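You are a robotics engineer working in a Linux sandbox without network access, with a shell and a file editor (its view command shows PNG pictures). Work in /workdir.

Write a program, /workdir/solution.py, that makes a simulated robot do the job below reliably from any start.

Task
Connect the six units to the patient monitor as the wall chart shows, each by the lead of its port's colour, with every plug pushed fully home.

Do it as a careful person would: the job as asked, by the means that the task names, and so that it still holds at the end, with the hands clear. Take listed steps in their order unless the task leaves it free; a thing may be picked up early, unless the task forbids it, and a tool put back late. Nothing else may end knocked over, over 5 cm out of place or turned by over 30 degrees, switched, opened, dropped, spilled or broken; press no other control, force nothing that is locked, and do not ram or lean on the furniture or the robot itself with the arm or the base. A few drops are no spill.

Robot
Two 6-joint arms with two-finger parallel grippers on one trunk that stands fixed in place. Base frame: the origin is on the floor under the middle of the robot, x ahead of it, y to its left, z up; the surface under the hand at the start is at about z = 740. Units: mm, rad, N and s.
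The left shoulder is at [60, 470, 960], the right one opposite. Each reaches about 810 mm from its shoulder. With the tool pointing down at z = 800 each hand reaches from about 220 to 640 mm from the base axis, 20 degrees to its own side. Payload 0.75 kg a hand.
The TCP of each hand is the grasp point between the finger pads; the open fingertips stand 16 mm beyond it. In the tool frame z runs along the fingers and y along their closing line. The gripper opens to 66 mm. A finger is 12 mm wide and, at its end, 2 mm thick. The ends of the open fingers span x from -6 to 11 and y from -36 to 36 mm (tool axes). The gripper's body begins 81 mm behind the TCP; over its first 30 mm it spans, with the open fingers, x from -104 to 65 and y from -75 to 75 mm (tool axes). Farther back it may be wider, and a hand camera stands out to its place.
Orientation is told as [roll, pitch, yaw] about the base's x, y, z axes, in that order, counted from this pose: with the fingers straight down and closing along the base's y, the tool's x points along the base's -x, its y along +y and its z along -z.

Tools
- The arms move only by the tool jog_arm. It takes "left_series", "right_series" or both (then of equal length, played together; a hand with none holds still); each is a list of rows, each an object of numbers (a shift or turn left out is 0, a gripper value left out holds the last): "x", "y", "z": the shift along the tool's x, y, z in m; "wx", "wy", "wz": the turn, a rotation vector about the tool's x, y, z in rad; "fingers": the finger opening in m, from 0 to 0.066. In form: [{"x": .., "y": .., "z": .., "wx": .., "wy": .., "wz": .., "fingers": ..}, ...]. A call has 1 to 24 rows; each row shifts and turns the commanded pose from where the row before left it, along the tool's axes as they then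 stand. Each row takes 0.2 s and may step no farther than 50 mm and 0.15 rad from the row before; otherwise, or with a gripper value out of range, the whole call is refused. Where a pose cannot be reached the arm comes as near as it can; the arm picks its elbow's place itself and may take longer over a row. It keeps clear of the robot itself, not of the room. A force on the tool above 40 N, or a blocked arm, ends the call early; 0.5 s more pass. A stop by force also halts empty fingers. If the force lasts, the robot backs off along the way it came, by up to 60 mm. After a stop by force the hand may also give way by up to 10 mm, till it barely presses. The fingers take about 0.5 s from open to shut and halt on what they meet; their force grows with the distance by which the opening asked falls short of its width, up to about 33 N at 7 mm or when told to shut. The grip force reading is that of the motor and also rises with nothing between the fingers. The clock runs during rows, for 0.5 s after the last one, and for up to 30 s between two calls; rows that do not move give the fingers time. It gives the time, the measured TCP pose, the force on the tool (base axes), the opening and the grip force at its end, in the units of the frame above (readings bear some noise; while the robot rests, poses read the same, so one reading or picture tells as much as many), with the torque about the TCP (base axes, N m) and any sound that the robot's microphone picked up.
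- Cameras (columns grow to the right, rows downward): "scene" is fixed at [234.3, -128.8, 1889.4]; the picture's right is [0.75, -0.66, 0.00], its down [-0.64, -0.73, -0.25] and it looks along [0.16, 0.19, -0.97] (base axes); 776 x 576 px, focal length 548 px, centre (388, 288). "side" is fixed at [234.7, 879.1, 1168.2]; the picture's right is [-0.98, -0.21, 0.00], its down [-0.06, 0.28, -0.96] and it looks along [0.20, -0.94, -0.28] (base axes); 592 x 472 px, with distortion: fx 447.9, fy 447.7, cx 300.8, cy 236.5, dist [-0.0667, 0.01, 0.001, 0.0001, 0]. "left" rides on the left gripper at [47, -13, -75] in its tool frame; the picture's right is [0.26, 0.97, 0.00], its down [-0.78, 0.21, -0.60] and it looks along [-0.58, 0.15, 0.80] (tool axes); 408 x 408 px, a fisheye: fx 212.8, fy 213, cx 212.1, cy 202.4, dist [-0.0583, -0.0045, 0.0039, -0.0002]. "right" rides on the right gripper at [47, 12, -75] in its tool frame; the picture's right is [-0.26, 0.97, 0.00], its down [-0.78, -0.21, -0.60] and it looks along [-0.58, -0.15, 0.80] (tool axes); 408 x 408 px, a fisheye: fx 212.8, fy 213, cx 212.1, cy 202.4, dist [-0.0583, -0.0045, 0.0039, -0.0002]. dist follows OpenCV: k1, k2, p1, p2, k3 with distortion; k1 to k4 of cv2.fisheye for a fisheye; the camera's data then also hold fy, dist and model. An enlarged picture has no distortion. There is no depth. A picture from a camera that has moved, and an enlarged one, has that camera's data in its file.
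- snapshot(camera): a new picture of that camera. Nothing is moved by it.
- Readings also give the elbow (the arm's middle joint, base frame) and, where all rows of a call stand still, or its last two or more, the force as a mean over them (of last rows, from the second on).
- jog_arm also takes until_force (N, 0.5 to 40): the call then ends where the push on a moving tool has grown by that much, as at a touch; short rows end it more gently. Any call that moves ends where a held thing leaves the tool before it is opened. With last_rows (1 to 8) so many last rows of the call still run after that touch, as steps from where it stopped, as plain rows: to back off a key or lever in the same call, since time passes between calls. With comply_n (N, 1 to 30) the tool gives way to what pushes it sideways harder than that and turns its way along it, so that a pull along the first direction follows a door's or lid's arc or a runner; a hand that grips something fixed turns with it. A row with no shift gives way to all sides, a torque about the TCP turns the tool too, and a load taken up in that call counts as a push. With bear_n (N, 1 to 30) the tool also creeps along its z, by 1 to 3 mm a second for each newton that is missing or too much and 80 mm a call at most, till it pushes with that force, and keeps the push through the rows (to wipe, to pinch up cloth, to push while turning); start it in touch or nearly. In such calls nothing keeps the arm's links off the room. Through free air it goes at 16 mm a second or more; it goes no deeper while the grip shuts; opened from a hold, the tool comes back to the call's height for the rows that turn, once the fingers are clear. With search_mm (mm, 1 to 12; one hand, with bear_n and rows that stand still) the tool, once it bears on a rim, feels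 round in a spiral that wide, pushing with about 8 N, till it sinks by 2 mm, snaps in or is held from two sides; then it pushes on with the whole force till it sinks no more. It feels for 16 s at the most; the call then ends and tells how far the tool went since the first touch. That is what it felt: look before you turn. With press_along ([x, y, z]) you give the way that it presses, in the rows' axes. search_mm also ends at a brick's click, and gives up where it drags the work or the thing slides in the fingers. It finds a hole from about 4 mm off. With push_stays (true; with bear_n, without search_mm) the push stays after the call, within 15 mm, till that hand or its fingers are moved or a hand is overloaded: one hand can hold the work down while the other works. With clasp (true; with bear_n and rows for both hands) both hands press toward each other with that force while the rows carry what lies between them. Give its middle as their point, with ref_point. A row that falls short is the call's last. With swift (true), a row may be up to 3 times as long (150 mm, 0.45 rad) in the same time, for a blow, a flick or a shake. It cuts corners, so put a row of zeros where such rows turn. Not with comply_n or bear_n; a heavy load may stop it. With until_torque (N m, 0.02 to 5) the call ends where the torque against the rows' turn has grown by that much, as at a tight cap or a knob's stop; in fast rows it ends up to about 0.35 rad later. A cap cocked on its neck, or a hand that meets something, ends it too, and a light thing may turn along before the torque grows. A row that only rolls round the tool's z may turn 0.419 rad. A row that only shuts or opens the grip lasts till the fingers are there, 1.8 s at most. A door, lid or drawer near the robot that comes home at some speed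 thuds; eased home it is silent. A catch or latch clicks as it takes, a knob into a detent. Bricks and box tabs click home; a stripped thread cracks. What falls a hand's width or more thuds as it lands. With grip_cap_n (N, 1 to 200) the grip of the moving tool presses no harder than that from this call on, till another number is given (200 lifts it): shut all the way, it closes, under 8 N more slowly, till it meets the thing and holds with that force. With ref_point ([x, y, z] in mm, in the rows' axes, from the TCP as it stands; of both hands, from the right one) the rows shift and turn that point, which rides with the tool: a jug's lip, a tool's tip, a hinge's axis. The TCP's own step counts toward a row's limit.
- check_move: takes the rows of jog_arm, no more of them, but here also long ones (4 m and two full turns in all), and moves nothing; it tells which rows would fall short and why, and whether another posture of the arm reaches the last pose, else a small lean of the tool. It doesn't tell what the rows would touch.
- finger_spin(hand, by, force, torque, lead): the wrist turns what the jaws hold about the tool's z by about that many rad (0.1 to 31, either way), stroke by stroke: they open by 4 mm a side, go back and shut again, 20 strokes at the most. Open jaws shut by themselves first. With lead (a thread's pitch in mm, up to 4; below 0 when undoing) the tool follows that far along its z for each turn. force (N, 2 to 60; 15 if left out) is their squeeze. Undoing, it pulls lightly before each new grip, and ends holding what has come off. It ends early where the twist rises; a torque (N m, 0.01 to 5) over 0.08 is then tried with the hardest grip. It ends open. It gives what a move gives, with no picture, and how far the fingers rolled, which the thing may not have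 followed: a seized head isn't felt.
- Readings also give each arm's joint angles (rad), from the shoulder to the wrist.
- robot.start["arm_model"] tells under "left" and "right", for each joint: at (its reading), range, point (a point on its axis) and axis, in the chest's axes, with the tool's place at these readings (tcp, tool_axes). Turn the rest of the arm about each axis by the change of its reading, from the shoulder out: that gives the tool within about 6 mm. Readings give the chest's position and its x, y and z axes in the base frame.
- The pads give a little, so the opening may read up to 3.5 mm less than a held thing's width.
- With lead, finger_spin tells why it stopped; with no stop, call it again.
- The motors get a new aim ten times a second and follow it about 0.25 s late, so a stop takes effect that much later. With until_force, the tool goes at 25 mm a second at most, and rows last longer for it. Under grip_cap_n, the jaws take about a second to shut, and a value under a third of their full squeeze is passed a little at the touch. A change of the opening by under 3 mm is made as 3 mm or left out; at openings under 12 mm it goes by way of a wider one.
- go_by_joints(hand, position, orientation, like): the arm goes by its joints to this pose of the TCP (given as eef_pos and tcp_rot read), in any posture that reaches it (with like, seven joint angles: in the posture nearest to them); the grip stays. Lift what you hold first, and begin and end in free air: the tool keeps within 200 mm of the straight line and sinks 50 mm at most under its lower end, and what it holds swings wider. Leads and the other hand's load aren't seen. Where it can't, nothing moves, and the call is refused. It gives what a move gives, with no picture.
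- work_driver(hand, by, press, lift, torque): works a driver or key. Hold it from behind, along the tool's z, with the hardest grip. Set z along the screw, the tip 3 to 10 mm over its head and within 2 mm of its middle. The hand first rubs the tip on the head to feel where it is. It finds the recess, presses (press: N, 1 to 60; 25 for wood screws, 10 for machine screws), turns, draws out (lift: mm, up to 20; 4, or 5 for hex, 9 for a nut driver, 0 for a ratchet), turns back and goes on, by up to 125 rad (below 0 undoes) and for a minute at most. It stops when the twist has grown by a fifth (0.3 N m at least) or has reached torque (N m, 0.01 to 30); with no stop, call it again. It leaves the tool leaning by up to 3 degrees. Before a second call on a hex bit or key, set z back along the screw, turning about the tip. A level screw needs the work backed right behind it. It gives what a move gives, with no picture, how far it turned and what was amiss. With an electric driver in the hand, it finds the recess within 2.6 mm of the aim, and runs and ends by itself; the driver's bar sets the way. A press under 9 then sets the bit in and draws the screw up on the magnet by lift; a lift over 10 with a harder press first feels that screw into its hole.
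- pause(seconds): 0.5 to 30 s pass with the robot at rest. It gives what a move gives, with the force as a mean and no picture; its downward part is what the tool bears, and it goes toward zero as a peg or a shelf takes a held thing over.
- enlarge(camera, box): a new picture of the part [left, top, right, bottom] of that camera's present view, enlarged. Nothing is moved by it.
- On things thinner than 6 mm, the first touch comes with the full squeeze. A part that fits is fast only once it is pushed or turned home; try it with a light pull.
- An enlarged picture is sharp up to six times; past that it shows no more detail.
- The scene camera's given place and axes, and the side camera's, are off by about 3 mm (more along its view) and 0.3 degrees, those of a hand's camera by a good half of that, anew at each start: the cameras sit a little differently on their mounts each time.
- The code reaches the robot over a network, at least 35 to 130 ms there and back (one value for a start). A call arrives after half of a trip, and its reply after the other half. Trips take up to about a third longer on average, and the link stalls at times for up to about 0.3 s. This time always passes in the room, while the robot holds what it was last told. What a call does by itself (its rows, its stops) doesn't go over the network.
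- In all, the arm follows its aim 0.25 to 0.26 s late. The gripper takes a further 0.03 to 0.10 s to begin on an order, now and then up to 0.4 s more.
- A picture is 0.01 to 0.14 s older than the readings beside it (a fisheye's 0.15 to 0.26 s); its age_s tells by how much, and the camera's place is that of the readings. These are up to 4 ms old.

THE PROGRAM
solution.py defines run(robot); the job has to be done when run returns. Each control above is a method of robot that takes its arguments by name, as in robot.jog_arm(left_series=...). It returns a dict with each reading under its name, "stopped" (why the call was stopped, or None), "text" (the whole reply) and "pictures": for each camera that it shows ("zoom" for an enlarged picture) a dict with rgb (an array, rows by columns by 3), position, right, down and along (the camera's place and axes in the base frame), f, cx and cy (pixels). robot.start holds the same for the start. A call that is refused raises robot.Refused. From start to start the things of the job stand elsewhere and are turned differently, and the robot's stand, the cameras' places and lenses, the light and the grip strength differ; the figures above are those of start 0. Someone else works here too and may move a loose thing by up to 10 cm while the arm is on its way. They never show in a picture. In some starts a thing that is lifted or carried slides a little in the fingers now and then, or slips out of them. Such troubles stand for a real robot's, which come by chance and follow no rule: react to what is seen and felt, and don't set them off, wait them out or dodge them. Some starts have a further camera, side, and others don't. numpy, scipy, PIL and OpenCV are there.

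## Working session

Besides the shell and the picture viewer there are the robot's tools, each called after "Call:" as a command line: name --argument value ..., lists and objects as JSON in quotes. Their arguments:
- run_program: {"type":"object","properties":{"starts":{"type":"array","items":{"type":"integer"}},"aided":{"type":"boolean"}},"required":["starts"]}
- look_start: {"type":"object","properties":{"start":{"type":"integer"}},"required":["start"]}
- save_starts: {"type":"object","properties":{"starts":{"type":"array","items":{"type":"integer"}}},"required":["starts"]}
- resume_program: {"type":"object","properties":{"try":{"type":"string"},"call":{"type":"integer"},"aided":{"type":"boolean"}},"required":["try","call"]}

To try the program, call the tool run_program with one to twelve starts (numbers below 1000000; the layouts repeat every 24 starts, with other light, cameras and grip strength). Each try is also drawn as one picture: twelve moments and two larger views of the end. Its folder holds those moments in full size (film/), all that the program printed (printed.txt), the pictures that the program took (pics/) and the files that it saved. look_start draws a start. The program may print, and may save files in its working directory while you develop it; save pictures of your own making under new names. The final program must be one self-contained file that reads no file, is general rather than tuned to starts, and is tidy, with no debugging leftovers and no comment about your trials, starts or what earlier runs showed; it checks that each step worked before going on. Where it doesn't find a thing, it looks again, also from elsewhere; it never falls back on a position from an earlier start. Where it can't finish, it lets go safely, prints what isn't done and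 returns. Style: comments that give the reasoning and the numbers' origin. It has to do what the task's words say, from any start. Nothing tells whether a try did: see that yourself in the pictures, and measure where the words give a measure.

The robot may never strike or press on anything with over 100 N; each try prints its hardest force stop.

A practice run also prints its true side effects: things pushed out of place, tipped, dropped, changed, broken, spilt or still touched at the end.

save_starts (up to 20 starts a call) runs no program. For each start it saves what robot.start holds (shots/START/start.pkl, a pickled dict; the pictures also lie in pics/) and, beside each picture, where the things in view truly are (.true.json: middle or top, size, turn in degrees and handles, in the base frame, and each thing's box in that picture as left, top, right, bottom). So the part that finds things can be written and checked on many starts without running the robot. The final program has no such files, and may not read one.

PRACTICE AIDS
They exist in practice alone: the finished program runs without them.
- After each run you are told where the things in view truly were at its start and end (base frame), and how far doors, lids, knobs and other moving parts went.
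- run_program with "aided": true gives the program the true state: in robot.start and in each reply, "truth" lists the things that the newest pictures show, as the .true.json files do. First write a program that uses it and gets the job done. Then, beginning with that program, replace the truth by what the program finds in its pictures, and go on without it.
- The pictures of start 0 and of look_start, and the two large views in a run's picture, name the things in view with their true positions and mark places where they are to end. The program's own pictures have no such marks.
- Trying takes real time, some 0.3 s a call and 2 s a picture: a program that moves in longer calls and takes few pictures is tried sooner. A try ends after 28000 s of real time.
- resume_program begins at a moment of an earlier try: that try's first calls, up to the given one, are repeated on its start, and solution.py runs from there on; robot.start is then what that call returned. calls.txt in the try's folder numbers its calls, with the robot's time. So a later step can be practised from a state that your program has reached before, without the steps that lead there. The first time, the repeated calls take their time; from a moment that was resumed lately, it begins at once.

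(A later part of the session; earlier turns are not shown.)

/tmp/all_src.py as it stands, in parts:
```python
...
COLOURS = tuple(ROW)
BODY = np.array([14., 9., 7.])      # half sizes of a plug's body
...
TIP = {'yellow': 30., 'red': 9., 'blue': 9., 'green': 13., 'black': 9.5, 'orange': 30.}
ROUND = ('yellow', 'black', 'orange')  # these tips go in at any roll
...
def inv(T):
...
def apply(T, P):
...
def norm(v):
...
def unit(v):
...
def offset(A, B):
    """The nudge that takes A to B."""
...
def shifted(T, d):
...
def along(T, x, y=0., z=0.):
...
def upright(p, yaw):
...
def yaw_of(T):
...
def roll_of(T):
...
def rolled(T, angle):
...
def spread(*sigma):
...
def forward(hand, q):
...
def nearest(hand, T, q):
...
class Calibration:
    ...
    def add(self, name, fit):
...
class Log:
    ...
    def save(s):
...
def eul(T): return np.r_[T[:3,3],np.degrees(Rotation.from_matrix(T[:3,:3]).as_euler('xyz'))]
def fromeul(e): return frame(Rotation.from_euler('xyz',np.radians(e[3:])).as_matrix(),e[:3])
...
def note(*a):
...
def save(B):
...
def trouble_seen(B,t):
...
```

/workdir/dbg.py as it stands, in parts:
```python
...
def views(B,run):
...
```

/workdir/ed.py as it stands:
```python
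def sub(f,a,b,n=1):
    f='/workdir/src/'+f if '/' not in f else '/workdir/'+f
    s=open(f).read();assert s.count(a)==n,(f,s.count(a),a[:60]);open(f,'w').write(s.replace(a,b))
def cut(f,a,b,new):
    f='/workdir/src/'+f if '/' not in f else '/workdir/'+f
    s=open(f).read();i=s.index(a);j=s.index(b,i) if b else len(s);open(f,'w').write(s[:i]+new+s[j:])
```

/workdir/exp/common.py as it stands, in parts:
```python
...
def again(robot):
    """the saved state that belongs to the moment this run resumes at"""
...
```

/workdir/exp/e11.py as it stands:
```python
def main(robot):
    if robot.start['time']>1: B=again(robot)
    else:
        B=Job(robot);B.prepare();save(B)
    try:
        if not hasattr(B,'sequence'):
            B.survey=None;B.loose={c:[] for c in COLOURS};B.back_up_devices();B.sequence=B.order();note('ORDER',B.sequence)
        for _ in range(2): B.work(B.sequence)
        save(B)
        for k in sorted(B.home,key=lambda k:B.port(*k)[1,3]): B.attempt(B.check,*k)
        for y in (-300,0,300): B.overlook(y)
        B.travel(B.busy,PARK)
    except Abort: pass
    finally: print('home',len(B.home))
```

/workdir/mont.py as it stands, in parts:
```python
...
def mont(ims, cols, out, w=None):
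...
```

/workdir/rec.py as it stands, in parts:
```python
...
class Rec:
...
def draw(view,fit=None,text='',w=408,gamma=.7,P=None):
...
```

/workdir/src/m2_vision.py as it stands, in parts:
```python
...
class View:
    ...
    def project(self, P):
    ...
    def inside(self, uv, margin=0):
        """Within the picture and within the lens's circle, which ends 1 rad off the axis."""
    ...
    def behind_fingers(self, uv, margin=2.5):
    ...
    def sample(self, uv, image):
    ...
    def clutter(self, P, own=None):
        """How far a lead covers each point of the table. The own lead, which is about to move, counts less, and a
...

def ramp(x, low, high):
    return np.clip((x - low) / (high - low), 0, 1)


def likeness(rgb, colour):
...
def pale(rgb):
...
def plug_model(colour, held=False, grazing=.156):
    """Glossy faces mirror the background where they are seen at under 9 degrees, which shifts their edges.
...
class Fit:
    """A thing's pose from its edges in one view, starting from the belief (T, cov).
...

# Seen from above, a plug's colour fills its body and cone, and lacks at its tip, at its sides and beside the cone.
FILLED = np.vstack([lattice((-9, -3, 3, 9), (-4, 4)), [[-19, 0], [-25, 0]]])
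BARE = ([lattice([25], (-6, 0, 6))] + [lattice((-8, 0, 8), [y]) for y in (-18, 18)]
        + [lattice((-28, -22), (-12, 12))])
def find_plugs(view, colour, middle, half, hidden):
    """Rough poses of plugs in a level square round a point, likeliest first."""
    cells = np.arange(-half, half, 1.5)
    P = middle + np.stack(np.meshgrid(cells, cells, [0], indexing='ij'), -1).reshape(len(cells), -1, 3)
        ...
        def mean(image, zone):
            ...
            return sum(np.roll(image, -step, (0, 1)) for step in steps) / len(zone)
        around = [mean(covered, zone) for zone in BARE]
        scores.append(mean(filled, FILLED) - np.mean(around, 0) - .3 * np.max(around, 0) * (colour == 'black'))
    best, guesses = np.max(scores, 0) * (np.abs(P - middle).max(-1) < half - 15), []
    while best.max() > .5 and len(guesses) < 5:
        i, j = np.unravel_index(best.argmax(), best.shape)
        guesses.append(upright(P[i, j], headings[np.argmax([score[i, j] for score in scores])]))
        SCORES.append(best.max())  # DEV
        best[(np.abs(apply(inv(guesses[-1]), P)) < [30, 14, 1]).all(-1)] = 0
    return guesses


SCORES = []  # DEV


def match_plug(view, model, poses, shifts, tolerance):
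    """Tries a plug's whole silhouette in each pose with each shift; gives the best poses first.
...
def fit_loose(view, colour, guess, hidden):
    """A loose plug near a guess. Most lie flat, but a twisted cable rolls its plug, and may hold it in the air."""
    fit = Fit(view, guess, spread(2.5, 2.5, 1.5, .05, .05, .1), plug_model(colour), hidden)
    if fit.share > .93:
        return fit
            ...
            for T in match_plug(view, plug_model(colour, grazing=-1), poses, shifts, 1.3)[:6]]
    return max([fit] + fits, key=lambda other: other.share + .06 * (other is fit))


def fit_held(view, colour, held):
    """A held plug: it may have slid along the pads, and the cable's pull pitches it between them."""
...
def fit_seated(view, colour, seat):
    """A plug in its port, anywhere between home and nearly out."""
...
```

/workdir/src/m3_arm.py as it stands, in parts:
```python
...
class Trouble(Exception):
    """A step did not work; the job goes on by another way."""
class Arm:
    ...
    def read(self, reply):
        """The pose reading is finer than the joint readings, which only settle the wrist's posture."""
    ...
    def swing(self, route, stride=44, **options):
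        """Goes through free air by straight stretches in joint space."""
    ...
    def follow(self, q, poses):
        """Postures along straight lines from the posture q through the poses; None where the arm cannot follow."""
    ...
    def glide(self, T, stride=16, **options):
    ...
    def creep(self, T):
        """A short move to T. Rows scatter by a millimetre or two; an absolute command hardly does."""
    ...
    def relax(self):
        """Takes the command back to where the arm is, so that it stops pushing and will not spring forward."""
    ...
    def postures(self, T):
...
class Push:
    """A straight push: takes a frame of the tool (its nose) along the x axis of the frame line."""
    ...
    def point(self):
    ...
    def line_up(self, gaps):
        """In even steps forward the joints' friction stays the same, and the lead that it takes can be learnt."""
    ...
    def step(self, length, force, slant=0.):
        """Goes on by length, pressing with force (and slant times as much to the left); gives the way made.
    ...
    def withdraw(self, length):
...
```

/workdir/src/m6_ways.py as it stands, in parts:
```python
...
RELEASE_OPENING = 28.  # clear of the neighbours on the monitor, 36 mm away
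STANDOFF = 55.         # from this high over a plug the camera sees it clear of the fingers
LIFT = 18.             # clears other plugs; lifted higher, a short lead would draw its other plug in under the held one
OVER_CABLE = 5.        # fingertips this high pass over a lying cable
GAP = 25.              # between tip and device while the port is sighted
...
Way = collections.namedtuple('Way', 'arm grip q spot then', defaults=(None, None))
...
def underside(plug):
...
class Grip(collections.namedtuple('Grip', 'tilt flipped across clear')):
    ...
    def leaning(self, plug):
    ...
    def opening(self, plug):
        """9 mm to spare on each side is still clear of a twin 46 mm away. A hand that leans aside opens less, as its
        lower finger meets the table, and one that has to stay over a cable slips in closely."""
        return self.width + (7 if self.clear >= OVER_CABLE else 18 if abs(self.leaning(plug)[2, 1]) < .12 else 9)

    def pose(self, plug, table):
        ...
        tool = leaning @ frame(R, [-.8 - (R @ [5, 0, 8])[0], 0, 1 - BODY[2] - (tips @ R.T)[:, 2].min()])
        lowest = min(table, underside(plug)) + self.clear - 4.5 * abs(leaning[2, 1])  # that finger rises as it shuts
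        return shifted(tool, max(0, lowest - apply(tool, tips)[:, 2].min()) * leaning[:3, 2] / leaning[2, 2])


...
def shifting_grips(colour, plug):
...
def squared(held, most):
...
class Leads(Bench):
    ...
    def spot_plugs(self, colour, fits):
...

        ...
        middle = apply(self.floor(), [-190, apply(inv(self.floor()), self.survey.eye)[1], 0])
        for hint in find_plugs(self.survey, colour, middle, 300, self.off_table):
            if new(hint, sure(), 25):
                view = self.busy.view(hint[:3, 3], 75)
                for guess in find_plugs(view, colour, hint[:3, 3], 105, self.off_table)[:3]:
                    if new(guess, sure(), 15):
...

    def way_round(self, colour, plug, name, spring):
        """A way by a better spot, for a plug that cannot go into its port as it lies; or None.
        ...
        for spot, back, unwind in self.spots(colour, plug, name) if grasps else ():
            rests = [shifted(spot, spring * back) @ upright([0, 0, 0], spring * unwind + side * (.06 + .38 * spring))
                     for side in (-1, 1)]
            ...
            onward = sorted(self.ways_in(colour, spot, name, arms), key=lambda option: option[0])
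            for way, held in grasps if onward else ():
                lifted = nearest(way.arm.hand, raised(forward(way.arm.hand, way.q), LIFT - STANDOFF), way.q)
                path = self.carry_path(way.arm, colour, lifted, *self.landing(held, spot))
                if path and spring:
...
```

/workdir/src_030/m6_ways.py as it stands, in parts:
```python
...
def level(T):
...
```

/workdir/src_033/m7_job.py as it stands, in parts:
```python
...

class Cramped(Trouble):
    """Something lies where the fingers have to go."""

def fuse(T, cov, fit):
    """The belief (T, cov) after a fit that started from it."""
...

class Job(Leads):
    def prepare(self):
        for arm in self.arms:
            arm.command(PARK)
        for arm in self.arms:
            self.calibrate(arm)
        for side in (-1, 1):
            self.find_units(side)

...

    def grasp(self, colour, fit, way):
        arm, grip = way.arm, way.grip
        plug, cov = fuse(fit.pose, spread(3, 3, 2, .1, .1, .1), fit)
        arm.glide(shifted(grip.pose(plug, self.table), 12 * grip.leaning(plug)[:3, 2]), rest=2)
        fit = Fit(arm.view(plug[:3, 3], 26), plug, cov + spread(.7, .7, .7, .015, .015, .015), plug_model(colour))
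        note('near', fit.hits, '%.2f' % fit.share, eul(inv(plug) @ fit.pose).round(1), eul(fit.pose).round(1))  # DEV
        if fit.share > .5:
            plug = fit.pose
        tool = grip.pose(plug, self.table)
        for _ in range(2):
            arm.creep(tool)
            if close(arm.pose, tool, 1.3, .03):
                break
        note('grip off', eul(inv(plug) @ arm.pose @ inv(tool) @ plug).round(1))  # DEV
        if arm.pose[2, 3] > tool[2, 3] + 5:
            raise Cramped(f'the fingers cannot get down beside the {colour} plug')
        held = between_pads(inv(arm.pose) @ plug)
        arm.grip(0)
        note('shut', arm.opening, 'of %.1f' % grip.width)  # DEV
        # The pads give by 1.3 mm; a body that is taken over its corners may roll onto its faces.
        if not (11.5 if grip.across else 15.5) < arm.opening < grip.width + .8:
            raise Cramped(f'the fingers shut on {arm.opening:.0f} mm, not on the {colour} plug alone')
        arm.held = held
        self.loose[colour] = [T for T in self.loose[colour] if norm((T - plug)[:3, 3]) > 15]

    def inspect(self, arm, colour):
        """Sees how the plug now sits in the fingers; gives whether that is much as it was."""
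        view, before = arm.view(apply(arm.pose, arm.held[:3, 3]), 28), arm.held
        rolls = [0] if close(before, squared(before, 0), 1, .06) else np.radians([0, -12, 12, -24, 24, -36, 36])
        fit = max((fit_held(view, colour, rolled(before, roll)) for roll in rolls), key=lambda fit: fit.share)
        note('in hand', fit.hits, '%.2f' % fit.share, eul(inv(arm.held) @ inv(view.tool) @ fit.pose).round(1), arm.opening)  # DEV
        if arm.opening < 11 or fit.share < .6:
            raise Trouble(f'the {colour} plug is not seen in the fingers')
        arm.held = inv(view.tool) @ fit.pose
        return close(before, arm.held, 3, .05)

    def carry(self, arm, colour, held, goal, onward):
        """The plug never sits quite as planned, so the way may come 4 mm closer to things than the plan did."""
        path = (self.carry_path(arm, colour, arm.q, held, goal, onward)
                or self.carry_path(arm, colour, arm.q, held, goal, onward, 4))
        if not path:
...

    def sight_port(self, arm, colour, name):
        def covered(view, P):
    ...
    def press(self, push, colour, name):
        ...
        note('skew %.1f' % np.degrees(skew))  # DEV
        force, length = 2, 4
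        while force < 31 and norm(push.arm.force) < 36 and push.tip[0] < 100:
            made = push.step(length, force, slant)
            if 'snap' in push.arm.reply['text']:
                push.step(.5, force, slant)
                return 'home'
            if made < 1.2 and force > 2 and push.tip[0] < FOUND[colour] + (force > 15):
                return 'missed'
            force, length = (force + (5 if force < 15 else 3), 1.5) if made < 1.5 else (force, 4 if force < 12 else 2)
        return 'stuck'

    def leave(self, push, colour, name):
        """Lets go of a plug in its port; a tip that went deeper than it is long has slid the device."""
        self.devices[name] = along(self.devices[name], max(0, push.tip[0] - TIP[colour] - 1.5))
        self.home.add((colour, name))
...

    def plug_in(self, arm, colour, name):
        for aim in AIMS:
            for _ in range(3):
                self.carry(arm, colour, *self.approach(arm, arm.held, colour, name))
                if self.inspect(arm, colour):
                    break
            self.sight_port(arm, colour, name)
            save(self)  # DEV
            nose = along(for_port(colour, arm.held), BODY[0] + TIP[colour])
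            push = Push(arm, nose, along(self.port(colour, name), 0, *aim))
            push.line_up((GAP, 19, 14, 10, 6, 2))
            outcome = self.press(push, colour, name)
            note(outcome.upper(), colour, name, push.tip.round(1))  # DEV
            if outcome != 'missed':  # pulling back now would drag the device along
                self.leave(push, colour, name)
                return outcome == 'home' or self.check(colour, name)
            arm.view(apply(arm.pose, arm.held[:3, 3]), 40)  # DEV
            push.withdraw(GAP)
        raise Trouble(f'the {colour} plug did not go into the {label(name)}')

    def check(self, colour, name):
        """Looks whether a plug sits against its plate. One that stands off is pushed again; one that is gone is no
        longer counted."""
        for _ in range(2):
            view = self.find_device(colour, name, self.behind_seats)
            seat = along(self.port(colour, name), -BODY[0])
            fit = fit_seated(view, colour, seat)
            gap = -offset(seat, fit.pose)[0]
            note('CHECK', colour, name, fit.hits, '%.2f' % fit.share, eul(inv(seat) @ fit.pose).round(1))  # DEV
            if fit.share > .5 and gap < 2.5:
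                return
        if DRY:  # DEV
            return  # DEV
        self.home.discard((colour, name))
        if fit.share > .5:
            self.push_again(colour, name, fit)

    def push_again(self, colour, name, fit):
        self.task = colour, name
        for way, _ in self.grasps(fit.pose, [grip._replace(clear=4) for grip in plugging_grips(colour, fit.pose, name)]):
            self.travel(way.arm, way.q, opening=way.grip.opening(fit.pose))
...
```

```bash
cd /workdir && python3 - <<'E'
from ed import *
# ---- vision: shared plan matcher
cut('m2_vision.py','# Seen from above, a plug','    cells = np.arange(-half','''# Shapes as seen from above: where the colour has to be, zones where it has to lack, the room that one find takes up,
# and how many finds are wanted. A plug's colour fills its body and cone, and lacks at its tip, at its sides and beside
# the cone.
PLUG_SHAPE = (np.vstack([lattice((-9, -3, 3, 9), (-4, 4)), [[-19, 0], [-25, 0]]]),
              [lattice([25], (-6, 0, 6)), lattice((-28, -22), (-12, 12))] + [lattice((-8, 0, 8), [y]) for y in (-18, 18)],
              [30, 14, 1], 5)
CABLE_SHAPE = lattice(np.r_[-12:13:4], [0]), [lattice((-9, 0, 9), [y]) for y in (-7.5, 7.5)], [12, 6, 1], 40


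def find_shapes(view, shape, colour, middle, half, hidden):
    """Rough poses of a shape in a level square round a point, likeliest first."""
    inner, bare, room, count = shape
''')
sub('m2_vision.py','for zone in BARE]','for zone in bare]')
sub('m2_vision.py','mean(filled, FILLED)','mean(filled, inner)')
sub('m2_vision.py','len(guesses) < 5','len(guesses) < count')
sub('m2_vision.py','''        SCORES.append(best.max())  # DEV
''','')
sub('m2_vision.py','''SCORES = []  # DEV


''','')
sub('m2_vision.py','< [30, 14, 1]).all(-1)] = 0','< room).all(-1)] = 0')
sub('m2_vision.py','''    return max([fit] + fits, key=lambda other: other.share + .06 * (other is fit))''','''    # A cable that passes its tip can make a plug look the other way round.
    flat = [fit, Fit(view, fit.pose @ upright([0, 0, 0], np.pi), doubt, plug_model(colour), hidden)]
    return max(flat + fits, key=lambda other: other.share + .06 * (other in flat))''')
sub('m2_vision.py','''    fit = Fit(view, guess, spread(2.5, 2.5, 1.5, .05, .05, .1), plug_model(colour), hidden)
''','''    doubt = spread(2.5, 2.5, 1.5, .05, .05, .1)
    fit = Fit(view, guess, doubt, plug_model(colour), hidden)
''')
sub('m6_ways.py','find_plugs(self.survey, colour,','find_shapes(self.survey, PLUG_SHAPE, colour,')
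sub('m6_ways.py','find_plugs(view, colour,','find_shapes(view, PLUG_SHAPE, colour,')
# ---- ways
cut('m6_ways.py','    def way_round(','            rests = [','''    def holds(self, plug, grips, arms):
        """(way, the plug in the tool frame, the posture with the plug just lifted) for each arm's best grips."""
        grasps = [grasp for arm in arms for grasp in itertools.islice(self.grasps(plug, grips, [arm]), 8)]
        return [(way, held, nearest(way.arm.hand, raised(forward(way.arm.hand, way.q), LIFT - STANDOFF), way.q))
                for way, held in sorted(grasps, key=lambda grasp: grips.index(grasp[0].grip))]

    def way_round(self, colour, plug, name, spring, holds=None):
        """A way by a better spot, for a plug that cannot go into its port as it lies or is held; or None.

        Let go, a plug springs back, and swings by up to 25 degrees more: the spot has to allow for spring times that.
        With spring 0, it stays between the fingers while the hand takes up another grip.
        """
        square = inv(Grip(45, False, 0, 1).pose(self.floor(), self.table)) @ self.floor()
        takers = [arm for arm in self.arms if any(arm.postures(onward[-1] @ inv(held)) for held, _, onward
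                                                  in itertools.islice(self.approaches(arm, square, colour, name), 2))]
        holds = holds or self.holds(plug, [grip for grip in shifting_grips(colour, plug) if spring or not grip.flipped],
                                    self.arms if spring else takers)
        for spot, back, unwind in self.spots(colour, plug, name) if holds else ():
''')
sub('m6_ways.py','''            for way, held in grasps if onward else ():
                lifted = nearest(way.arm.hand, raised(forward(way.arm.hand, way.q), LIFT - STANDOFF), way.q)
''','''            for way, held, lifted in holds if onward else ():
''')
open('src/m6_ways.py','a').write('''
    def strands(self, colour, point):
        """Poses along the stretches of a lead's cable that lie on bare table within some 250 mm of a point."""
        floor, strands = raised(self.floor(), 2.5 - BODY[2]), []
        y = np.clip(apply(inv(floor), point)[1], -330, 330)
        for dy in (0, -170, 170):
            self.overlook(y + dy)
            for middle in apply(floor, lattice((-90, -250), [y + dy], [0])):
                view = self.busy.view(middle, 90)
                strands += [raised(T, BODY[2] - 2.5) for T in find_shapes(view, CABLE_SHAPE, colour, middle, 105, self.off_table)
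                            if view.clutter(apply(T, lattice(np.r_[-12:13:3], np.r_[-15:-5:2, 7:16:2], [0]))).mean() < .08]
        self.overlook(y)
        return strands

    def way_by_cable(self, colour, plug, strands):
        """(strand, way) to draw a plug onto the open table by its cable; a cable can pull it, but hardly push it."""
        floor, seats = self.floor(), self.seats(colour)
        moves = lattice(np.r_[-120:241:20], np.r_[-160:161:20], [0]) @ floor[:3, :3].T
        x, y, _ = apply(inv(floor), plug[:3, 3] + moves).T
        zones = moves[:, None] + apply(level(plug), lattice(np.r_[-36:37:4], np.r_[-36:37:4], [-3]))
        costs = (1500 * self.survey.clutter(zones, colour).mean(1) + .3 * norm(moves) + 9 * np.maximum(0, 60 - norm(moves))
                 + 3 * np.maximum(0, np.abs(x + 135) - 35) + 3 * np.maximum(0, np.abs(y) - 400)
                 + self.rng.uniform(0, 60, len(moves)))
        for strand in sorted(strands, key=lambda T: norm((T - along(plug, -55))[:2, 3]))[:25]:
            holds = self.holds(strand, shifting_grips(colour, strand), self.arms)
            pushes = np.maximum(0, moves @ unit((plug - strand)[:3, 3]))
            for move in moves[np.argsort(costs + 2 * pushes)[:40 * bool(holds)]]:
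                spot = shifted(strand, move)
                if all(norm((spot - T)[:3, 3]) < max(120, norm((strand - T)[:3, 3]) + 5) for T in seats):
                    for way, held, lifted in holds:
                        if self.carry_path(way.arm, colour, lifted, *self.landing(held, spot)):
                            return strand, way._replace(spot=spot)
        raise Trouble(f'the {colour} lead cannot be taken by its cable')
''')
# ---- job
cut('m7_job.py','class Cramped','def fuse','''class Askew(Trouble):
    """The plug sits in the fingers so that it cannot go on."""


''')
cut('m7_job.py','    def grasp(self','    def sight_port','''    def grasp(self, colour, fit, way):
        arm, grip = way.arm, way.grip
        plug, cov = fuse(fit.pose, spread(3, 3, 2, .1, .1, .1), fit)
        beside = [apply(level(plug), lattice(np.r_[-9:8:2], side * np.r_[12:24], [-4])) for side in (-1, 1)]
        note('beside', fit.view.clutter(np.array(beside)).mean(1))  # DEV
        if fit.view.clutter(np.array(beside)).mean(1).max() > .12:
            grip = grip._replace(clear=OVER_CABLE)
        arm.glide(shifted(grip.pose(plug, self.table), 12 * grip.leaning(plug)[:3, 2]), rest=2, fingers=grip.opening(plug))
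        fit = Fit(arm.view(plug[:3, 3], 26), plug, cov + spread(.7, .7, .7, .015, .015, .015), plug_model(colour))
        note('near', fit.hits, '%.2f' % fit.share, eul(inv(plug) @ fit.pose).round(1), eul(fit.pose).round(1))  # DEV
        self.shut_on(arm, colour, fit.pose if fit.share > .5 else plug, grip)
        self.loose[colour] = [T for T in self.loose[colour] if norm((T - plug)[:3, 3]) > 15]

    def reach_down(self, arm, tool):
        for _ in range(2):
            arm.creep(tool)
            if close(arm.pose, tool, 1.3, .03):
                return
            if arm.pose[2, 3] > tool[2, 3] + 6:
                raise Trouble('something lies under the fingers')

    def shut_on(self, arm, colour, plug, grip):
        """The pads give by 1 to 1.4 mm; less means that a cable is pinched too, and the plug is taken higher up. A body
        that is taken over its corners may roll onto its faces."""
        self.reach_down(arm, grip.pose(plug, self.table))
        held = between_pads(inv(arm.pose) @ plug)
        arm.grip(0)
        note('shut', arm.opening, 'of %.1f' % grip.width, grip.clear)  # DEV
        if arm.opening > grip.width - .85 and grip.clear < OVER_CABLE:
            arm.grip(grip.width + 5)
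            return self.shut_on(arm, colour, plug, grip._replace(clear=OVER_CABLE))
        if not (11.5 if grip.across else 15.5) < arm.opening < grip.width:
            raise Trouble(f'the fingers shut on {arm.opening:.0f} mm, not on the {colour} plug alone')
        arm.held = held

    def inspect(self, arm, colour):
        """Sees how the plug now sits in the fingers; gives whether that is much as it was."""
        view, before = arm.view(apply(arm.pose, arm.held[:3, 3]), 28), arm.held
        rolls = [0] if close(before, squared(before, 0), 1, .06) else np.radians([0, -12, 12, -24, 24, -36, 36])
        fit = max((fit_held(view, colour, rolled(before, roll)) for roll in rolls), key=lambda fit: fit.share)
        note('in hand', fit.hits, '%.2f' % fit.share, eul(inv(arm.held) @ inv(view.tool) @ fit.pose).round(1), arm.opening)  # DEV
        if arm.opening < 11 or fit.share < .6:
            raise Trouble(f'the {colour} plug is not seen in the fingers')
        arm.held = inv(view.tool) @ fit.pose
        return close(before, arm.held, 3, .05)

    def carry(self, arm, colour, options):
        """Takes the first of the options for carry_path that is free, and gives the last pose of it. The plug never
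        sits quite as planned, so the way may come 4 mm closer to things than the plan did."""
        for option, leeway in itertools.product(options, (0, 4)):
            path = self.carry_path(arm, colour, arm.q, *option, leeway)
            if path:
                arm.swing(path, stride=30, rest=3)
                return option[2][-1]
        raise Askew(f'no free way for the {colour} plug')

    def let_go(self, arm):
        arm.relax()
        arm.grip(max(RELEASE_OPENING, min(arm.opening + 6, 40)))
        arm.held = None
        ways_out = [raised(along(arm.pose, 0, 0, -back), up) for back, up in ((25, 25), (45, 0), (0, 40))]
        free = self.free(arm, 0, [arm.q])
        arm.glide(max(ways_out, key=lambda T: bool(path := arm.follow(arm.q, [T])) and free(np.array(path)).all()), rest=2)

    def set_down(self, colour, way):
        """Sets a held plug on the way's spot. There it is let go, or the fingers only slacken while the hand pivots."""
        arm = way.arm
        held, goal, onward = self.landing(arm.held, way.spot)
        arm.glide(self.carry(arm, colour, [(held, goal, onward)]) @ inv(held), rest=2)
        if not way.then:
            self.loose[colour].append(way.spot)
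            return self.let_go(arm)
        plug = upright([*(arm.pose @ held)[:2, 3], self.table + BODY[2]], yaw_of(arm.pose @ held))
        arm.grip(max(arm.opening + 3.5, 2 * BODY[1] + 3))
        arm.glide(raised(way.then.pose(plug, self.table), 2), rest=2)
        self.shut_on(arm, colour, plug, way.then)

    def tug(self, colour):
        """Draws a plug that cannot be found or grasped onto the open table by its cable. One that is not seen at all
        is taken to lie beyond the stretch of cable that is farthest from the other end."""
        ends = self.seats(colour) + self.loose[colour] or [self.port(colour, colour)]
        plug = self.target
        strands = self.strands(colour, (ends[-1] if plug is None else plug)[:3, 3])
        if plug is None and strands:
            last = max(strands, key=lambda T: norm((T - ends[0])[:3, 3]) - T[0, 3])
            plug = shifted(last, 50 * unit((last - ends[0])[:3, 3] * [1, 1, 0]))
        strand, way = self.way_by_cable(colour, self.floor() if plug is None else plug, strands)
        note('TUG', colour, eul(plug).round(), eul(strand).round(), way.arm.hand, np.round(way.grip), eul(way.spot).round())  # DEV
        arm, move = way.arm, (way.spot - strand)[:3, 3]
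        self.travel(arm, way.q, opening=22)
        for height in (20, 8):
            middle = raised(strand, 2.5 - BODY[2])[:3, 3]
            seen = [apply(inv(strand), T[:3, 3]) for T in find_shapes(arm.view(middle, 35), CABLE_SHAPE, colour, middle, 40, self.hidden)
                    if abs(T[:3, 0] @ strand[:3, 0]) > .8]
            if seen:
                strand = along(strand, 0, min(seen, key=norm)[1])
            elif height == 20:
                raise Trouble(f'the {colour} cable is no longer where it was')
            arm.glide(raised(way.grip.pose(strand, self.table), height), rest=2)
        self.reach_down(arm, raised(way.grip.pose(strand, self.table), -1.5))
        arm.grip(0)
        note('cable', arm.opening)  # DEV
        held, goal, onward = self.landing(inv(arm.pose) @ strand, shifted(strand, move))
        arm.glide(raised(arm.pose, LIFT))
        arm.glide(raised(self.carry(arm, colour, [(held, goal, onward)]) @ inv(held), 6), rest=2)
        self.let_go(arm)

''')
cut('m7_job.py','        force, length = 2, 4','    def leave','''        force, length = 2, 4
        while force < 31 and push.tip[0] < 100:
            try:  # the lead for the next step presses too, and the robot stops at a reading of 40 N
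                made = push.step(length if norm(push.arm.force) < 28 else .5, force, slant)
            except Trouble:
                break
            if 'snap' in push.arm.reply['text']:
                return 'home'
            if made < 1.2 and force > 2 and push.tip[0] < FOUND[colour] + (force > 15):
                return 'missed'
            force, length = (force + (5 if force < 15 else 3), 1.5) if made < 1.5 else (force, 4 if force < 12 else 1.5)
        return 'stuck'

''')
cut('m7_job.py','    def plug_in(',None,'''    def plug_in(self, arm, colour, name):
        for aim in AIMS:
            for _ in range(3):
                seat = self.carry(arm, colour, self.approaches(arm, arm.held, colour, name))
                if self.inspect(arm, colour):
                    break
            else:
                raise Askew(f'the {colour} plug keeps slipping')
            self.sight_port(arm, colour, name)
            save(self)  # DEV
            nose = along(for_port(colour, arm.held), BODY[0] + TIP[colour])
            push = Push(arm, nose, rolled(along(self.port(colour, name), 0, *aim), roll_of(seat)))
            push.line_up((GAP, 19, 14, 10, 6, 2))
            outcome = self.press(push, colour, name)
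            note(outcome.upper(), colour, name, push.tip.round(1), 'roll %.0f' % np.degrees(roll_of(seat)))  # DEV
            if outcome != 'missed':  # pulling back now would drag the device along
                self.leave(push, colour, name)
                return outcome == 'home' or self.check(colour, name)
            arm.view(apply(arm.pose, arm.held[:3, 3]), 40)  # DEV
            push.withdraw(GAP)
        raise Trouble(f'the {colour} plug did not go into the {label(name)}')

    def check(self, colour, name):
        """Looks whether a plug sits against its plate. One that stands off in two looks is pushed again; one whose
        colour is missing in two looks is no longer counted."""
        gone = proud = 0
        for look in range(7):
            view = self.find_device(colour, name, self.behind_seats, (0, 60, -60)[look % 3])
            seat = along(self.port(colour, name), -BODY[0])
            fit = fit_seated(view, colour, seat)
            gap = -offset(seat, fit.pose)[0]
            body = view.cover(apply(fit.pose, lattice((-12, -9, -6, -3), (-5, 0, 5), [0])), colour).mean()
            note('CHECK', colour, name, fit.hits, '%.2f' % fit.share, eul(inv(seat) @ fit.pose).round(1), '%.2f' % body)  # DEV
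            if fit.share > .55 and gap < 2:
                self.proud.discard((colour, name))
                return
            gone += fit.share <= .55 and body < .3
            proud += fit.share > .55
            if gone == 2:
                return self.home.discard((colour, name))
            if proud == 2:
                self.proud.add((colour, name))
                self.push_again(colour, name, fit)
                proud = 0

    def push_again(self, colour, name, fit):
        """The arm on the port's own side pushes straightest."""
        self.task = colour, name
        grips = [Grip(tilt, False, across, OVER_CABLE) for across in ((0, 90, -90) if colour in ROUND else [0])
                 for tilt in (45, 52) if abs(np.degrees(roll_of(fit.pose)) + across) < 50]
        ways = [way for arm in sorted(self.arms, key=lambda arm: -arm.side * fit.pose[1, 3])
                for way, _ in self.grasps(fit.pose, grips, [arm])]
        if not ways:
            raise Trouble(f'the {colour} plug in the {label(name)} cannot be reached')
        arm, grip = ways[0].arm, ways[0].grip
        self.travel(arm, ways[0].q, opening=grip.opening(fit.pose))
        plug = Fit(arm.view(fit.pose[:3, 3], 35), fit.pose, spread(1.5, 1.5, 1.5, .05, .01, .01), plug_model(colour, True)).pose
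        arm.glide(shifted(grip.pose(plug, self.table), 12 * grip.leaning(plug)[:3, 2]), rest=2)
        self.shut_on(arm, colour, plug, grip)
        nose = along(arm.held, BODY[0] + TIP[colour])
        tip = arm.pose @ nose
        push = Push(arm, nose, along(tip, -offset(self.port(colour, name), tip)[0]))
        outcome = self.press(push, colour, name)
        note('AGAIN', outcome)  # DEV
        self.leave(push, colour, name)

    def pairs(self, colour, plugs):
        """(plug, device) in the order to be tried. A lead lies as a U and ends as one, so the left plug belongs in
        the left port. The monitor's plug lies nearer the devices; if it goes first, the two strands never cross."""
        names = [name for name in ('monitor', colour) if (colour, name) not in self.home]
        if len(plugs) < 2:
            return [(plugs[0], name) for name in names]
        a, b = plugs
        monitor_is_left = self.devices['monitor'][1, 3] > self.devices[colour][1, 3]
        lies_as_u = norm((a - b)[:3, 3]) < 100 and a[:3, 0] @ b[:3, 0] > 0
        a_is_left = np.cross((a + b)[:3, 0], (a - b)[:3, 3])[2] > 0 if lies_as_u else a[1, 3] > b[1, 3]
        return list(zip(plugs if a_is_left == monitor_is_left else plugs[::-1], names))

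    def way_down(self, arm, colour, name, spring):
        return self.way_round(colour, arm.pose @ arm.held, name, spring, [(Way(arm, None, None), arm.held, arm.q)])

    def deliver(self, colour, name, way):
        """Takes a plug that has just been grasped along its way. One that the cable twists in the fingers is set down
        and gripped anew."""
        arm = way.arm
        arm.glide(raised(arm.pose, 45 if way.spot is None else LIFT))
        for _ in range(3):
            try:
                if way.spot is not None:
                    self.set_down(colour, way)
                    if not way.then:
                        return
                    arm.glide(raised(arm.pose, 45))
                return self.plug_in(arm, colour, name)
            except Askew:
                way = self.way_down(arm, colour, name, 0)
                note('ASKEW', way and eul(way.spot).round())  # DEV
                if not way:
                    break
        raise Trouble(f'the {colour} plug sits askew in the fingers')

    def connect(self, colour):
        """Takes one of a lead's plugs to its port; or, where it cannot go there as it lies, to a better spot."""
        self.target = None
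        if (colour, 'monitor') in self.home:
            self.find_device(colour, colour)
            if self.slack(colour) > 8:
                self.back_up(colour)
        pairs = self.pairs(colour, self.locate(colour))
        for plug, name in pairs:
            self.task = colour, name
            for _ in range(3):
                self.target, way = plug, self.way(colour, plug, name)
                if not way:
                    break
                note('WAY' if way.spot is None else 'ROUND', colour, name, eul(plug).round(), way.arm.hand, np.round(way.grip), '' if way.spot is None else eul(way.spot)[[0, 1, 5]].round(), 'pivot' * bool(way.then))  # DEV
                fit = self.hover(colour, plug, way)
                if close(plug, fit.pose, 10, .17):
                    self.grasp(colour, fit, way)
                    return self.deliver(colour, name, way)
                plug = fit.pose
        self.target = pairs[0][0]
        raise Trouble(f'the {colour} plug lies out of reach')

    def recover(self):
        """Frees the hand after trouble: a plug that is still held is laid on the open table."""
        arm = self.busy
        arm.relax()
        if arm.held is not None and arm.opening > 11:
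            colour, name = self.task
            tip = apply(inv(self.port(colour, name)) @ arm.pose @ arm.held, [BODY[0] + TIP[colour], 0, 0])
            if tip[0] > FOUND[colour] + 2 and norm(tip[1:]) < 8:
                self.home.add(self.task)
                self.let_go(arm)
                return self.check(colour, name)
            way = self.way_down(arm, colour, name, .5) or next((
                Way(arm, None, None, spot) for spot, _, _ in self.spots(colour, arm.pose @ arm.held, name)
                if self.carry_path(arm, colour, arm.q, *self.landing(arm.held, spot), 4)), None)
            if way:
                return self.set_down(colour, way)
        if arm.pose[2, 3] < self.table + 60 or arm.opening < 20:
            self.let_go(arm)

    def attempt(self, step, *arguments):
        """Whether a step went through; if not, the hand is freed."""
        try:
            step(*arguments)
            return True
        except Trouble as trouble:
            trouble_seen(self, trouble)  # DEV
        for _ in range(3):
            try:
                self.recover()
                break
            except Trouble as further:
                note('FURTHER', further)  # DEV
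        return False

    def connect_lead(self, colour):
        """Two troubles in a row mean that the plug lies badly, so it is then drawn elsewhere by its cable."""
        troubles = 0
        for _ in range(9):
            if len(self.seats(colour)) == 2:
                return
            save(self)  # DEV
            troubles = 0 if self.attempt(self.connect, colour) else troubles + 1
            if troubles >= 2 and len(self.seats(colour)) < 2:
                save(self)  # DEV
                self.attempt(self.tug, colour)
''')
sub('m7_job.py','''class Job(Leads):
''','''class Job(Leads):
    def __init__(self, robot):
        super().__init__(robot)
        self.task = None    # (colour, device) of the plug in hand
        self.target = None  # the pose of the plug that is being gone for
        self.proud = set()  # plugs that are in, but stand off their plates

''')
sub('m6_ways.py','''        lowest = min(table, underside(plug)) + self.clear''','''        lowest = min(table, underside(plug)) + self.clear''')
open('exp/e11.py','w').write('''def main(robot):
    if robot.start['time']>1: B=again(robot)
    else:
        B=Job(robot);B.prepare();save(B)
    B.proud=getattr(B,'proud',set())
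    try:
        if not hasattr(B,'sequence'):
            B.survey=None;B.loose={c:[] for c in COLOURS};B.back_up_devices();B.sequence=B.order();note('ORDER',B.sequence)
        for c in B.sequence: B.connect_lead(c)
        save(B)
        for k in sorted(B.home,key=lambda k:B.port(*k)[1,3]): B.attempt(B.check,*k)
        for y in (300,0,-300): B.overlook(y)
        B.travel(B.busy,PARK)
    except Abort: pass
    finally: print('home',len(B.home),B.proud)
''')
E
grep -n "def clutter" -A 10 src/m2_vision.py; grep -n "def find_device" -A 9 src/m5_scene.py
```

```text
88:    def clutter(self, P, own=None):
89-        """How far a lead covers each point of the table. The own lead, which is about to move, counts less, and a
90-        point out of sight counts a little."""
91-        uv = self.project(P)
92-        rgb = self.sample(uv, self.rgb)
93-        covers = {colour: likeness(rgb, colour) for colour in HUE}
94-        covers['black'] = ramp(rgb.max(-1) / np.median(rgb.max(-1) + 1), .6, .42) * pale(rgb)
95-        covered = np.max([cover * (.3 if colour == own else 1) for colour, cover in covers.items()], 0)
96-        return np.where(self.inside(uv) & ~self.behind_fingers(uv), covered, .05)
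97-
98-
168:    def find_device(self, colour, name, hidden=None):
169-        """Looks for a device where it was, then more widely and from elsewhere."""
170-        target = self.port(colour, name)[:3, 3]
171-        for reach, back, side in ((45, 150, 0), (120, 230, 0), (120, 200, 90), (120, 200, -90)):
172-            view = self.face(target, [-back - 40, side - 35, 150], [-back, side + 35, 200]).view(target, reach + 20)
173-            if self.sight(view, colour, name, reach, hidden):
174-                return view
175-        raise Trouble(f'the {colour} port of the {label(name)} was not found')
176-
177-    def slack(self, name):
```

```bash
cd /workdir && python3 - <<'E'
from ed import *
cut('m2_vision.py','    def clutter(self','\n\ndef ramp','''    def cover(self, P, colour):
        """How far each point is seen in a lead's colour. Black is half as bright as the table, which fills most views."""
        rgb = self.sample(self.project(P), self.rgb)
        if colour == 'black':
            return ramp(rgb.max(-1) / np.percentile(self.rgb.max(-1), 70), .5, .35) * pale(rgb)
        return likeness(rgb, colour)

    def clutter(self, P, own=None):
        """How far any lead covers each point. The own lead, which is about to move, counts less, and a point out of
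        sight counts a little."""
        uv = self.project(P)
        covered = np.max([self.cover(P, colour) * (.3 if colour == own else 1) for colour in COLOURS], 0)
        return np.where(self.inside(uv) & ~self.behind_fingers(uv), covered, .05)
''')
cut('m5_scene.py','    def find_device(','            if self.sight(view','''    def find_device(self, colour, name, hidden=None, aside=0):
        """Looks for a device where it was, then more widely and from elsewhere."""
        target = self.port(colour, name)[:3, 3]
        for reach, back, side in ((45, 150, aside), (120, 230, 0), (120, 200, 90), (120, 200, -90)):
            view = self.face(target, [-back - 40, side - 35, 150], [-back, side + 35, 200]).view(target, reach + 20)
''')
E
cat > t24.py <<'E'
from rec import *
ims=[]
for s in (0,1,2,5,8,10):
    R=Rec('033_start%d'%s);out=[]
    for i,l in enumerate(R.notes):
        if ' standoff ' in l:
            n=int(l.split()[0]);e=np.array(l.split('[')[-1].strip(']').split(),float);v=R.view(n);plug=fromeul(e)
            c=v.clutter(np.array([apply(level(plug), lattice(np.r_[-9:8:2], side * np.r_[12:24], [-4])) for side in (-1, 1)])).mean(1).max()
            sh=[m.split()[2] for m in R.notes[i:i+5] if ' shut ' in m]
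            if c>.03 or sh and float(sh[0])>17.1: out.append('%d:%.2f/%s'%(n,c,sh[0] if sh else '-'))
            if c>.1 or sh and 18.5>float(sh[0])>17.1: ims.append(draw(v,None,'%d %s'%(s,out[-1]),200))
    print(s,*out)
mont(ims[:24],6,'v/a.png')
E
python3 t24.py
```

```text
0 171:0.07/17.0 200:0.45/- 230:0.06/- 272:0.22/16.7 347:0.38/16.7 459:0.11/17.0 514:0.86/- 528:0.56/16.7 560:0.71/16.7 594:0.06/16.7 650:0.14/16.7 707:0.27/-
1 199:0.11/16.8 254:0.06/16.8 417:0.25/16.8 449:0.04/16.8 538:0.32/18.4 555:0.24/17.2 593:0.37/21.4 650:0.10/16.8
2 250:0.42/16.6Traceback (most recent call last):
  File "/workdir/t24.py", line 7, in <module>
    n=int(l.split()[0]);e=np.array(l.split('[')[-1].strip(']').split(),float);v=R.view(n);plug=fromeul(e)
                                                                                ~~~~~~^^^
  File "/workdir/rec.py", line 31, in view
    B=B or s.at(n);return View(s.picture(n),B.arms[s.log[n-s.base][1]['camera']=='right'])
           ~~~~^^^
  File "/workdir/rec.py", line 20, in at
    B=s.state(n);r=[r for _,_,r in s.log[:n-s.base+1] if 'left_eef_pos' in r][-1]
  File "/workdir/rec.py", line 17, in state
    def state(s,n): return U(open(s.states[max([k for k in s.states if k<=n] or [min(s.states)])],'rb')).load()
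                           ~~~~~~~~~~~~~~~~~~~~~~~~~~~~~~~~~~~~~~~~~~~~~~~~~~~~~~~~~~~~~~~~~~~~~~~~~~~~~~~~~~^^
  File "/workdir/rec.py", line 8, in persistent_load
    def persistent_load(s,p): return globals()[p]
                                     ~~~~~~~~~^^^
KeyError: 'Cramped'
```

View /workdir/v/a.png

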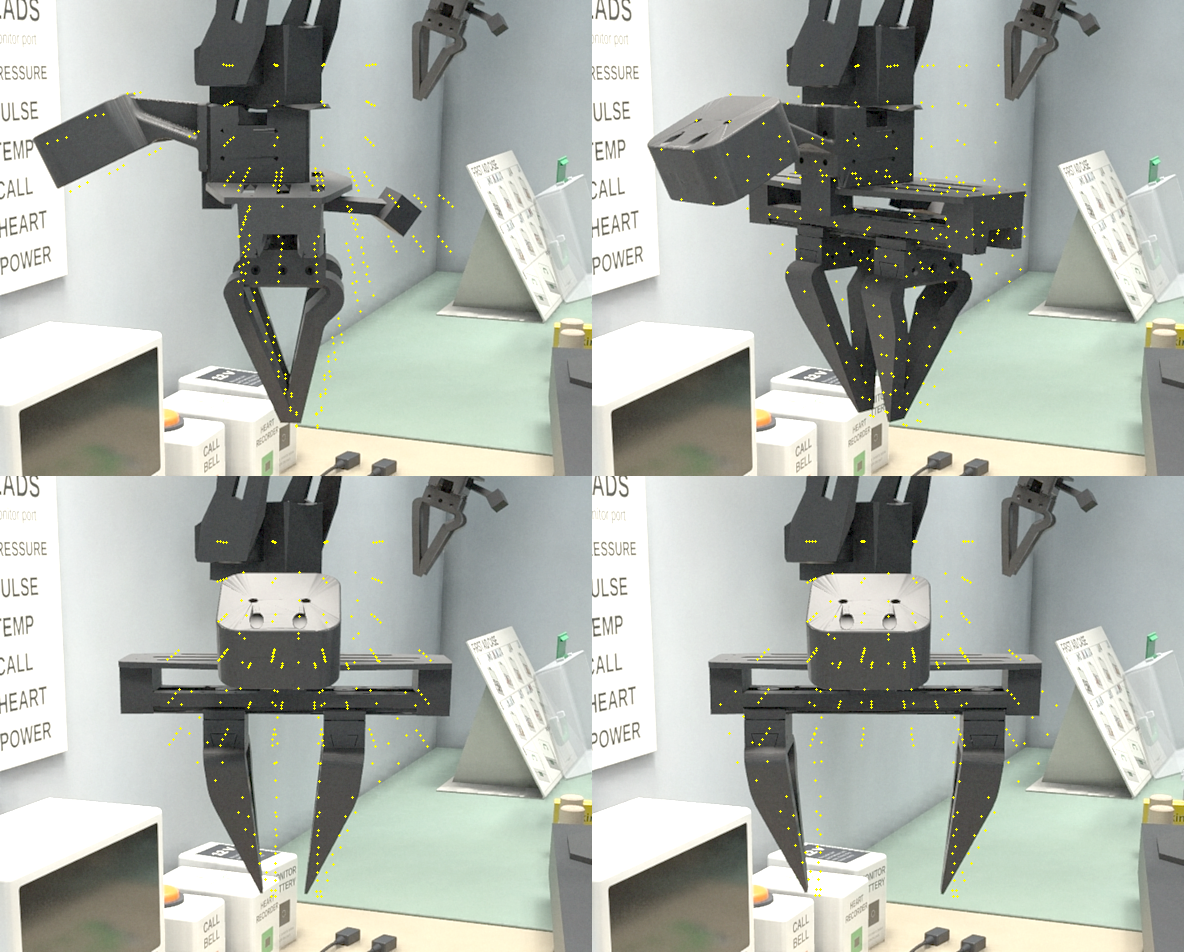

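```bash
cd /workdir && sed -i 's/return globals()\[p\]/return globals().get(p,Trouble)/' rec.py exp/log.py && python3 t24.py
```

```text
0 171:0.07/17.0 200:0.45/- 230:0.06/- 272:0.22/16.7 347:0.38/16.7 459:0.11/17.0 514:0.86/- 528:0.56/16.7 560:0.71/16.7 594:0.06/16.7 650:0.14/16.7 707:0.27/-
1 199:0.11/16.8 254:0.06/16.8 417:0.25/16.8 449:0.04/16.8 538:0.32/18.4 555:0.24/17.2 593:0.37/21.4 650:0.10/16.8
2 250:0.42/16.6
5 210:0.14/16.8 254:0.57/- 266:0.67/- 278:0.68/- 301:0.03/16.8 378:0.39/16.8 411:0.22/16.9 474:0.07/16.8 506:0.40/16.9 543:0.03/16.9
8 106:0.13/17.2 158:0.28/- 160:0.30/- 191:0.22/- 203:0.43/18.4 228:0.35/17.6 303:0.03/16.9
10 152:0.31/16.8 186:0.43/12.8 217:0.23/- 257:0.11/- 260:0.28/12.8 350:0.35/17.8 425:0.58/16.8 459:0.09/16.8 509:0.21/16.8 545:0.06/16.8 561:0.22/16.8 580:0.74/- 583:0.71/- 599:0.57/- 601:0.57/16.8 620:0.09/- 672:0.17/-
```

View /workdir/v/a.png

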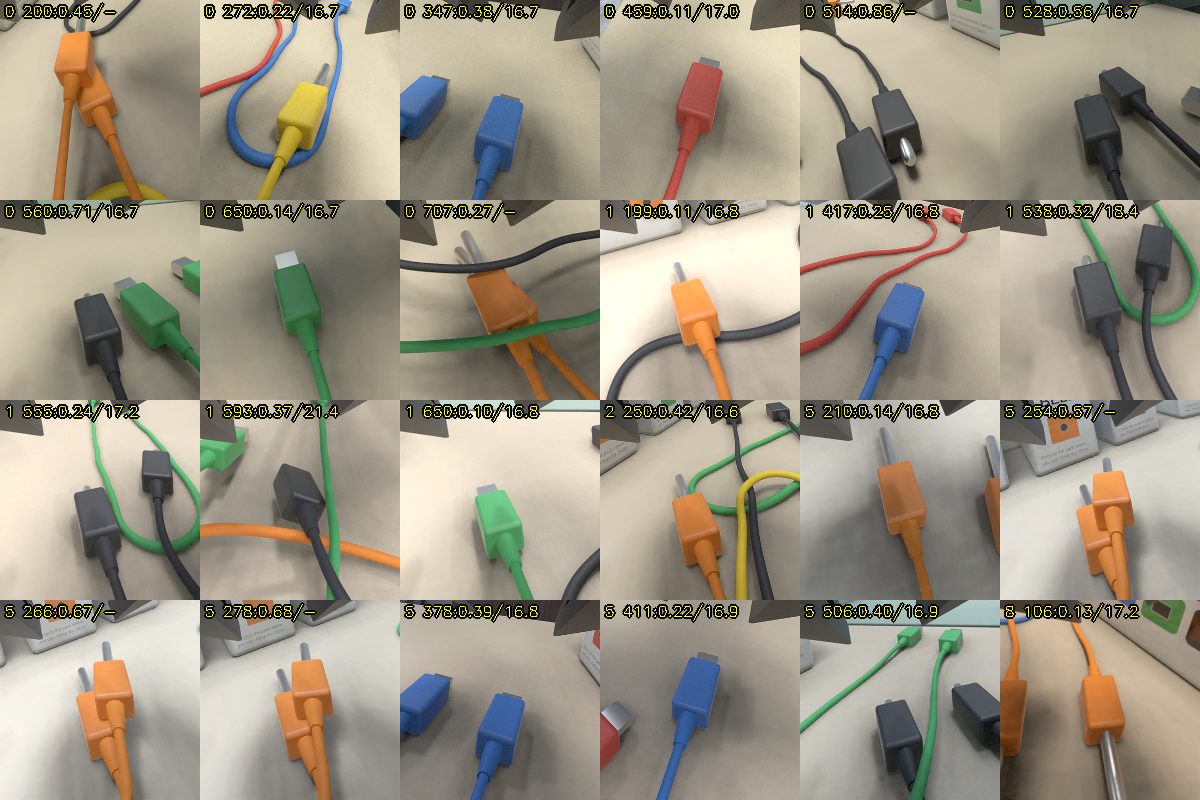

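```bash
cd /workdir && python3 - <<'E'
from ed import *
cut('m7_job.py','        beside = [apply','            grip = grip._replace','''        if crowded(fit.view, plug):
''')
sub('m7_job.py','''class Job(Leads):''','''def crowded(view, plug):
    """Whether something lies where the fingertips shut on a plug: things have sharp edges, the hand's shadow has not."""
    P = lattice(np.r_[-9:8], np.r_[-21:-11, 12:22], [-4]).reshape(17, 2, 10, 3)
    light = np.log(view.sample(view.project(apply(level(plug), P)), cv2.blur(view.rgb, (3, 3))) + 15)
    steps = np.hypot(light[2:, :, 1:-1] - light[:-2, :, 1:-1], light[1:-1, :, 2:] - light[1:-1, :, :-2]).max(-1)
    note('beside', np.sort(steps.ravel())[-10].round(2))  # DEV
    return (steps > .4).sum() >= 10


class Job(Leads):''')
sub('m7_job.py','12 * grip.leaning(plug)[:3, 2]), rest=2, fingers','14 * grip.leaning(plug)[:3, 2]), rest=2, fingers')
sub('m6_ways.py','''"""9 mm to spare on each side is still clear of a twin 46 mm away. A hand that leans aside opens less, as its
        lower finger meets the table, and one that has to stay over a cable slips in closely."""
        return self.width + (7 if self.clear >= OVER_CABLE else 18 if''','''"""With more than 6 mm to spare on each side, the fingers would gather up cables. A hand that leans aside opens
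        less, as its lower finger meets the table, and one that has to stay over a cable slips in closely."""
        return self.width + (7 if self.clear >= OVER_CABLE else 12 if''')
s=open('t24.py').read()
s=s.replace("ims=[]","ims=[];import rec;L=[];rec.note=lambda *a:L.append(a[1])")
i=s.index("            c=v.clutter");j=s.index("\n",i)
s=s[:i]+"            crowded(v,plug);c=L[-1]"+s[j:]
s=s.replace("c>.03","c>.2").replace("c>.1 ","c>.25 ")
open('t24.py','w').write(s)
E
python3 t24.py
```

```text
0 171:0.40/17.0 200:1.40/- 230:0.22/- 272:1.07/16.7 459:0.21/17.0 514:0.79/- 528:0.43/16.7 560:0.30/16.7 594:0.32/16.7 707:0.63/-
1 199:0.67/16.8 254:0.49/16.8 417:0.34/16.8 449:0.24/16.8 538:0.55/18.4 555:0.81/17.2 593:0.85/21.4 650:0.43/16.8
2 250:0.81/16.6
5 254:0.72/- 266:0.73/- 278:0.73/- 378:0.30/16.8 506:0.97/16.9 543:0.32/16.9
8 106:1.00/17.2 158:0.93/- 160:0.85/- 191:0.91/- 203:0.94/18.4 228:0.97/17.6 301:0.21/- 303:0.26/16.9
10 152:0.86/16.8 186:0.92/12.8 257:0.49/- 260:1.05/12.8 350:0.85/17.8 425:0.41/16.8 492:0.26/16.8 509:0.46/16.8 545:0.47/16.8 561:0.36/16.8 580:0.86/- 583:0.73/- 599:0.72/- 601:0.79/16.8 620:0.70/- 672:0.50/-
```

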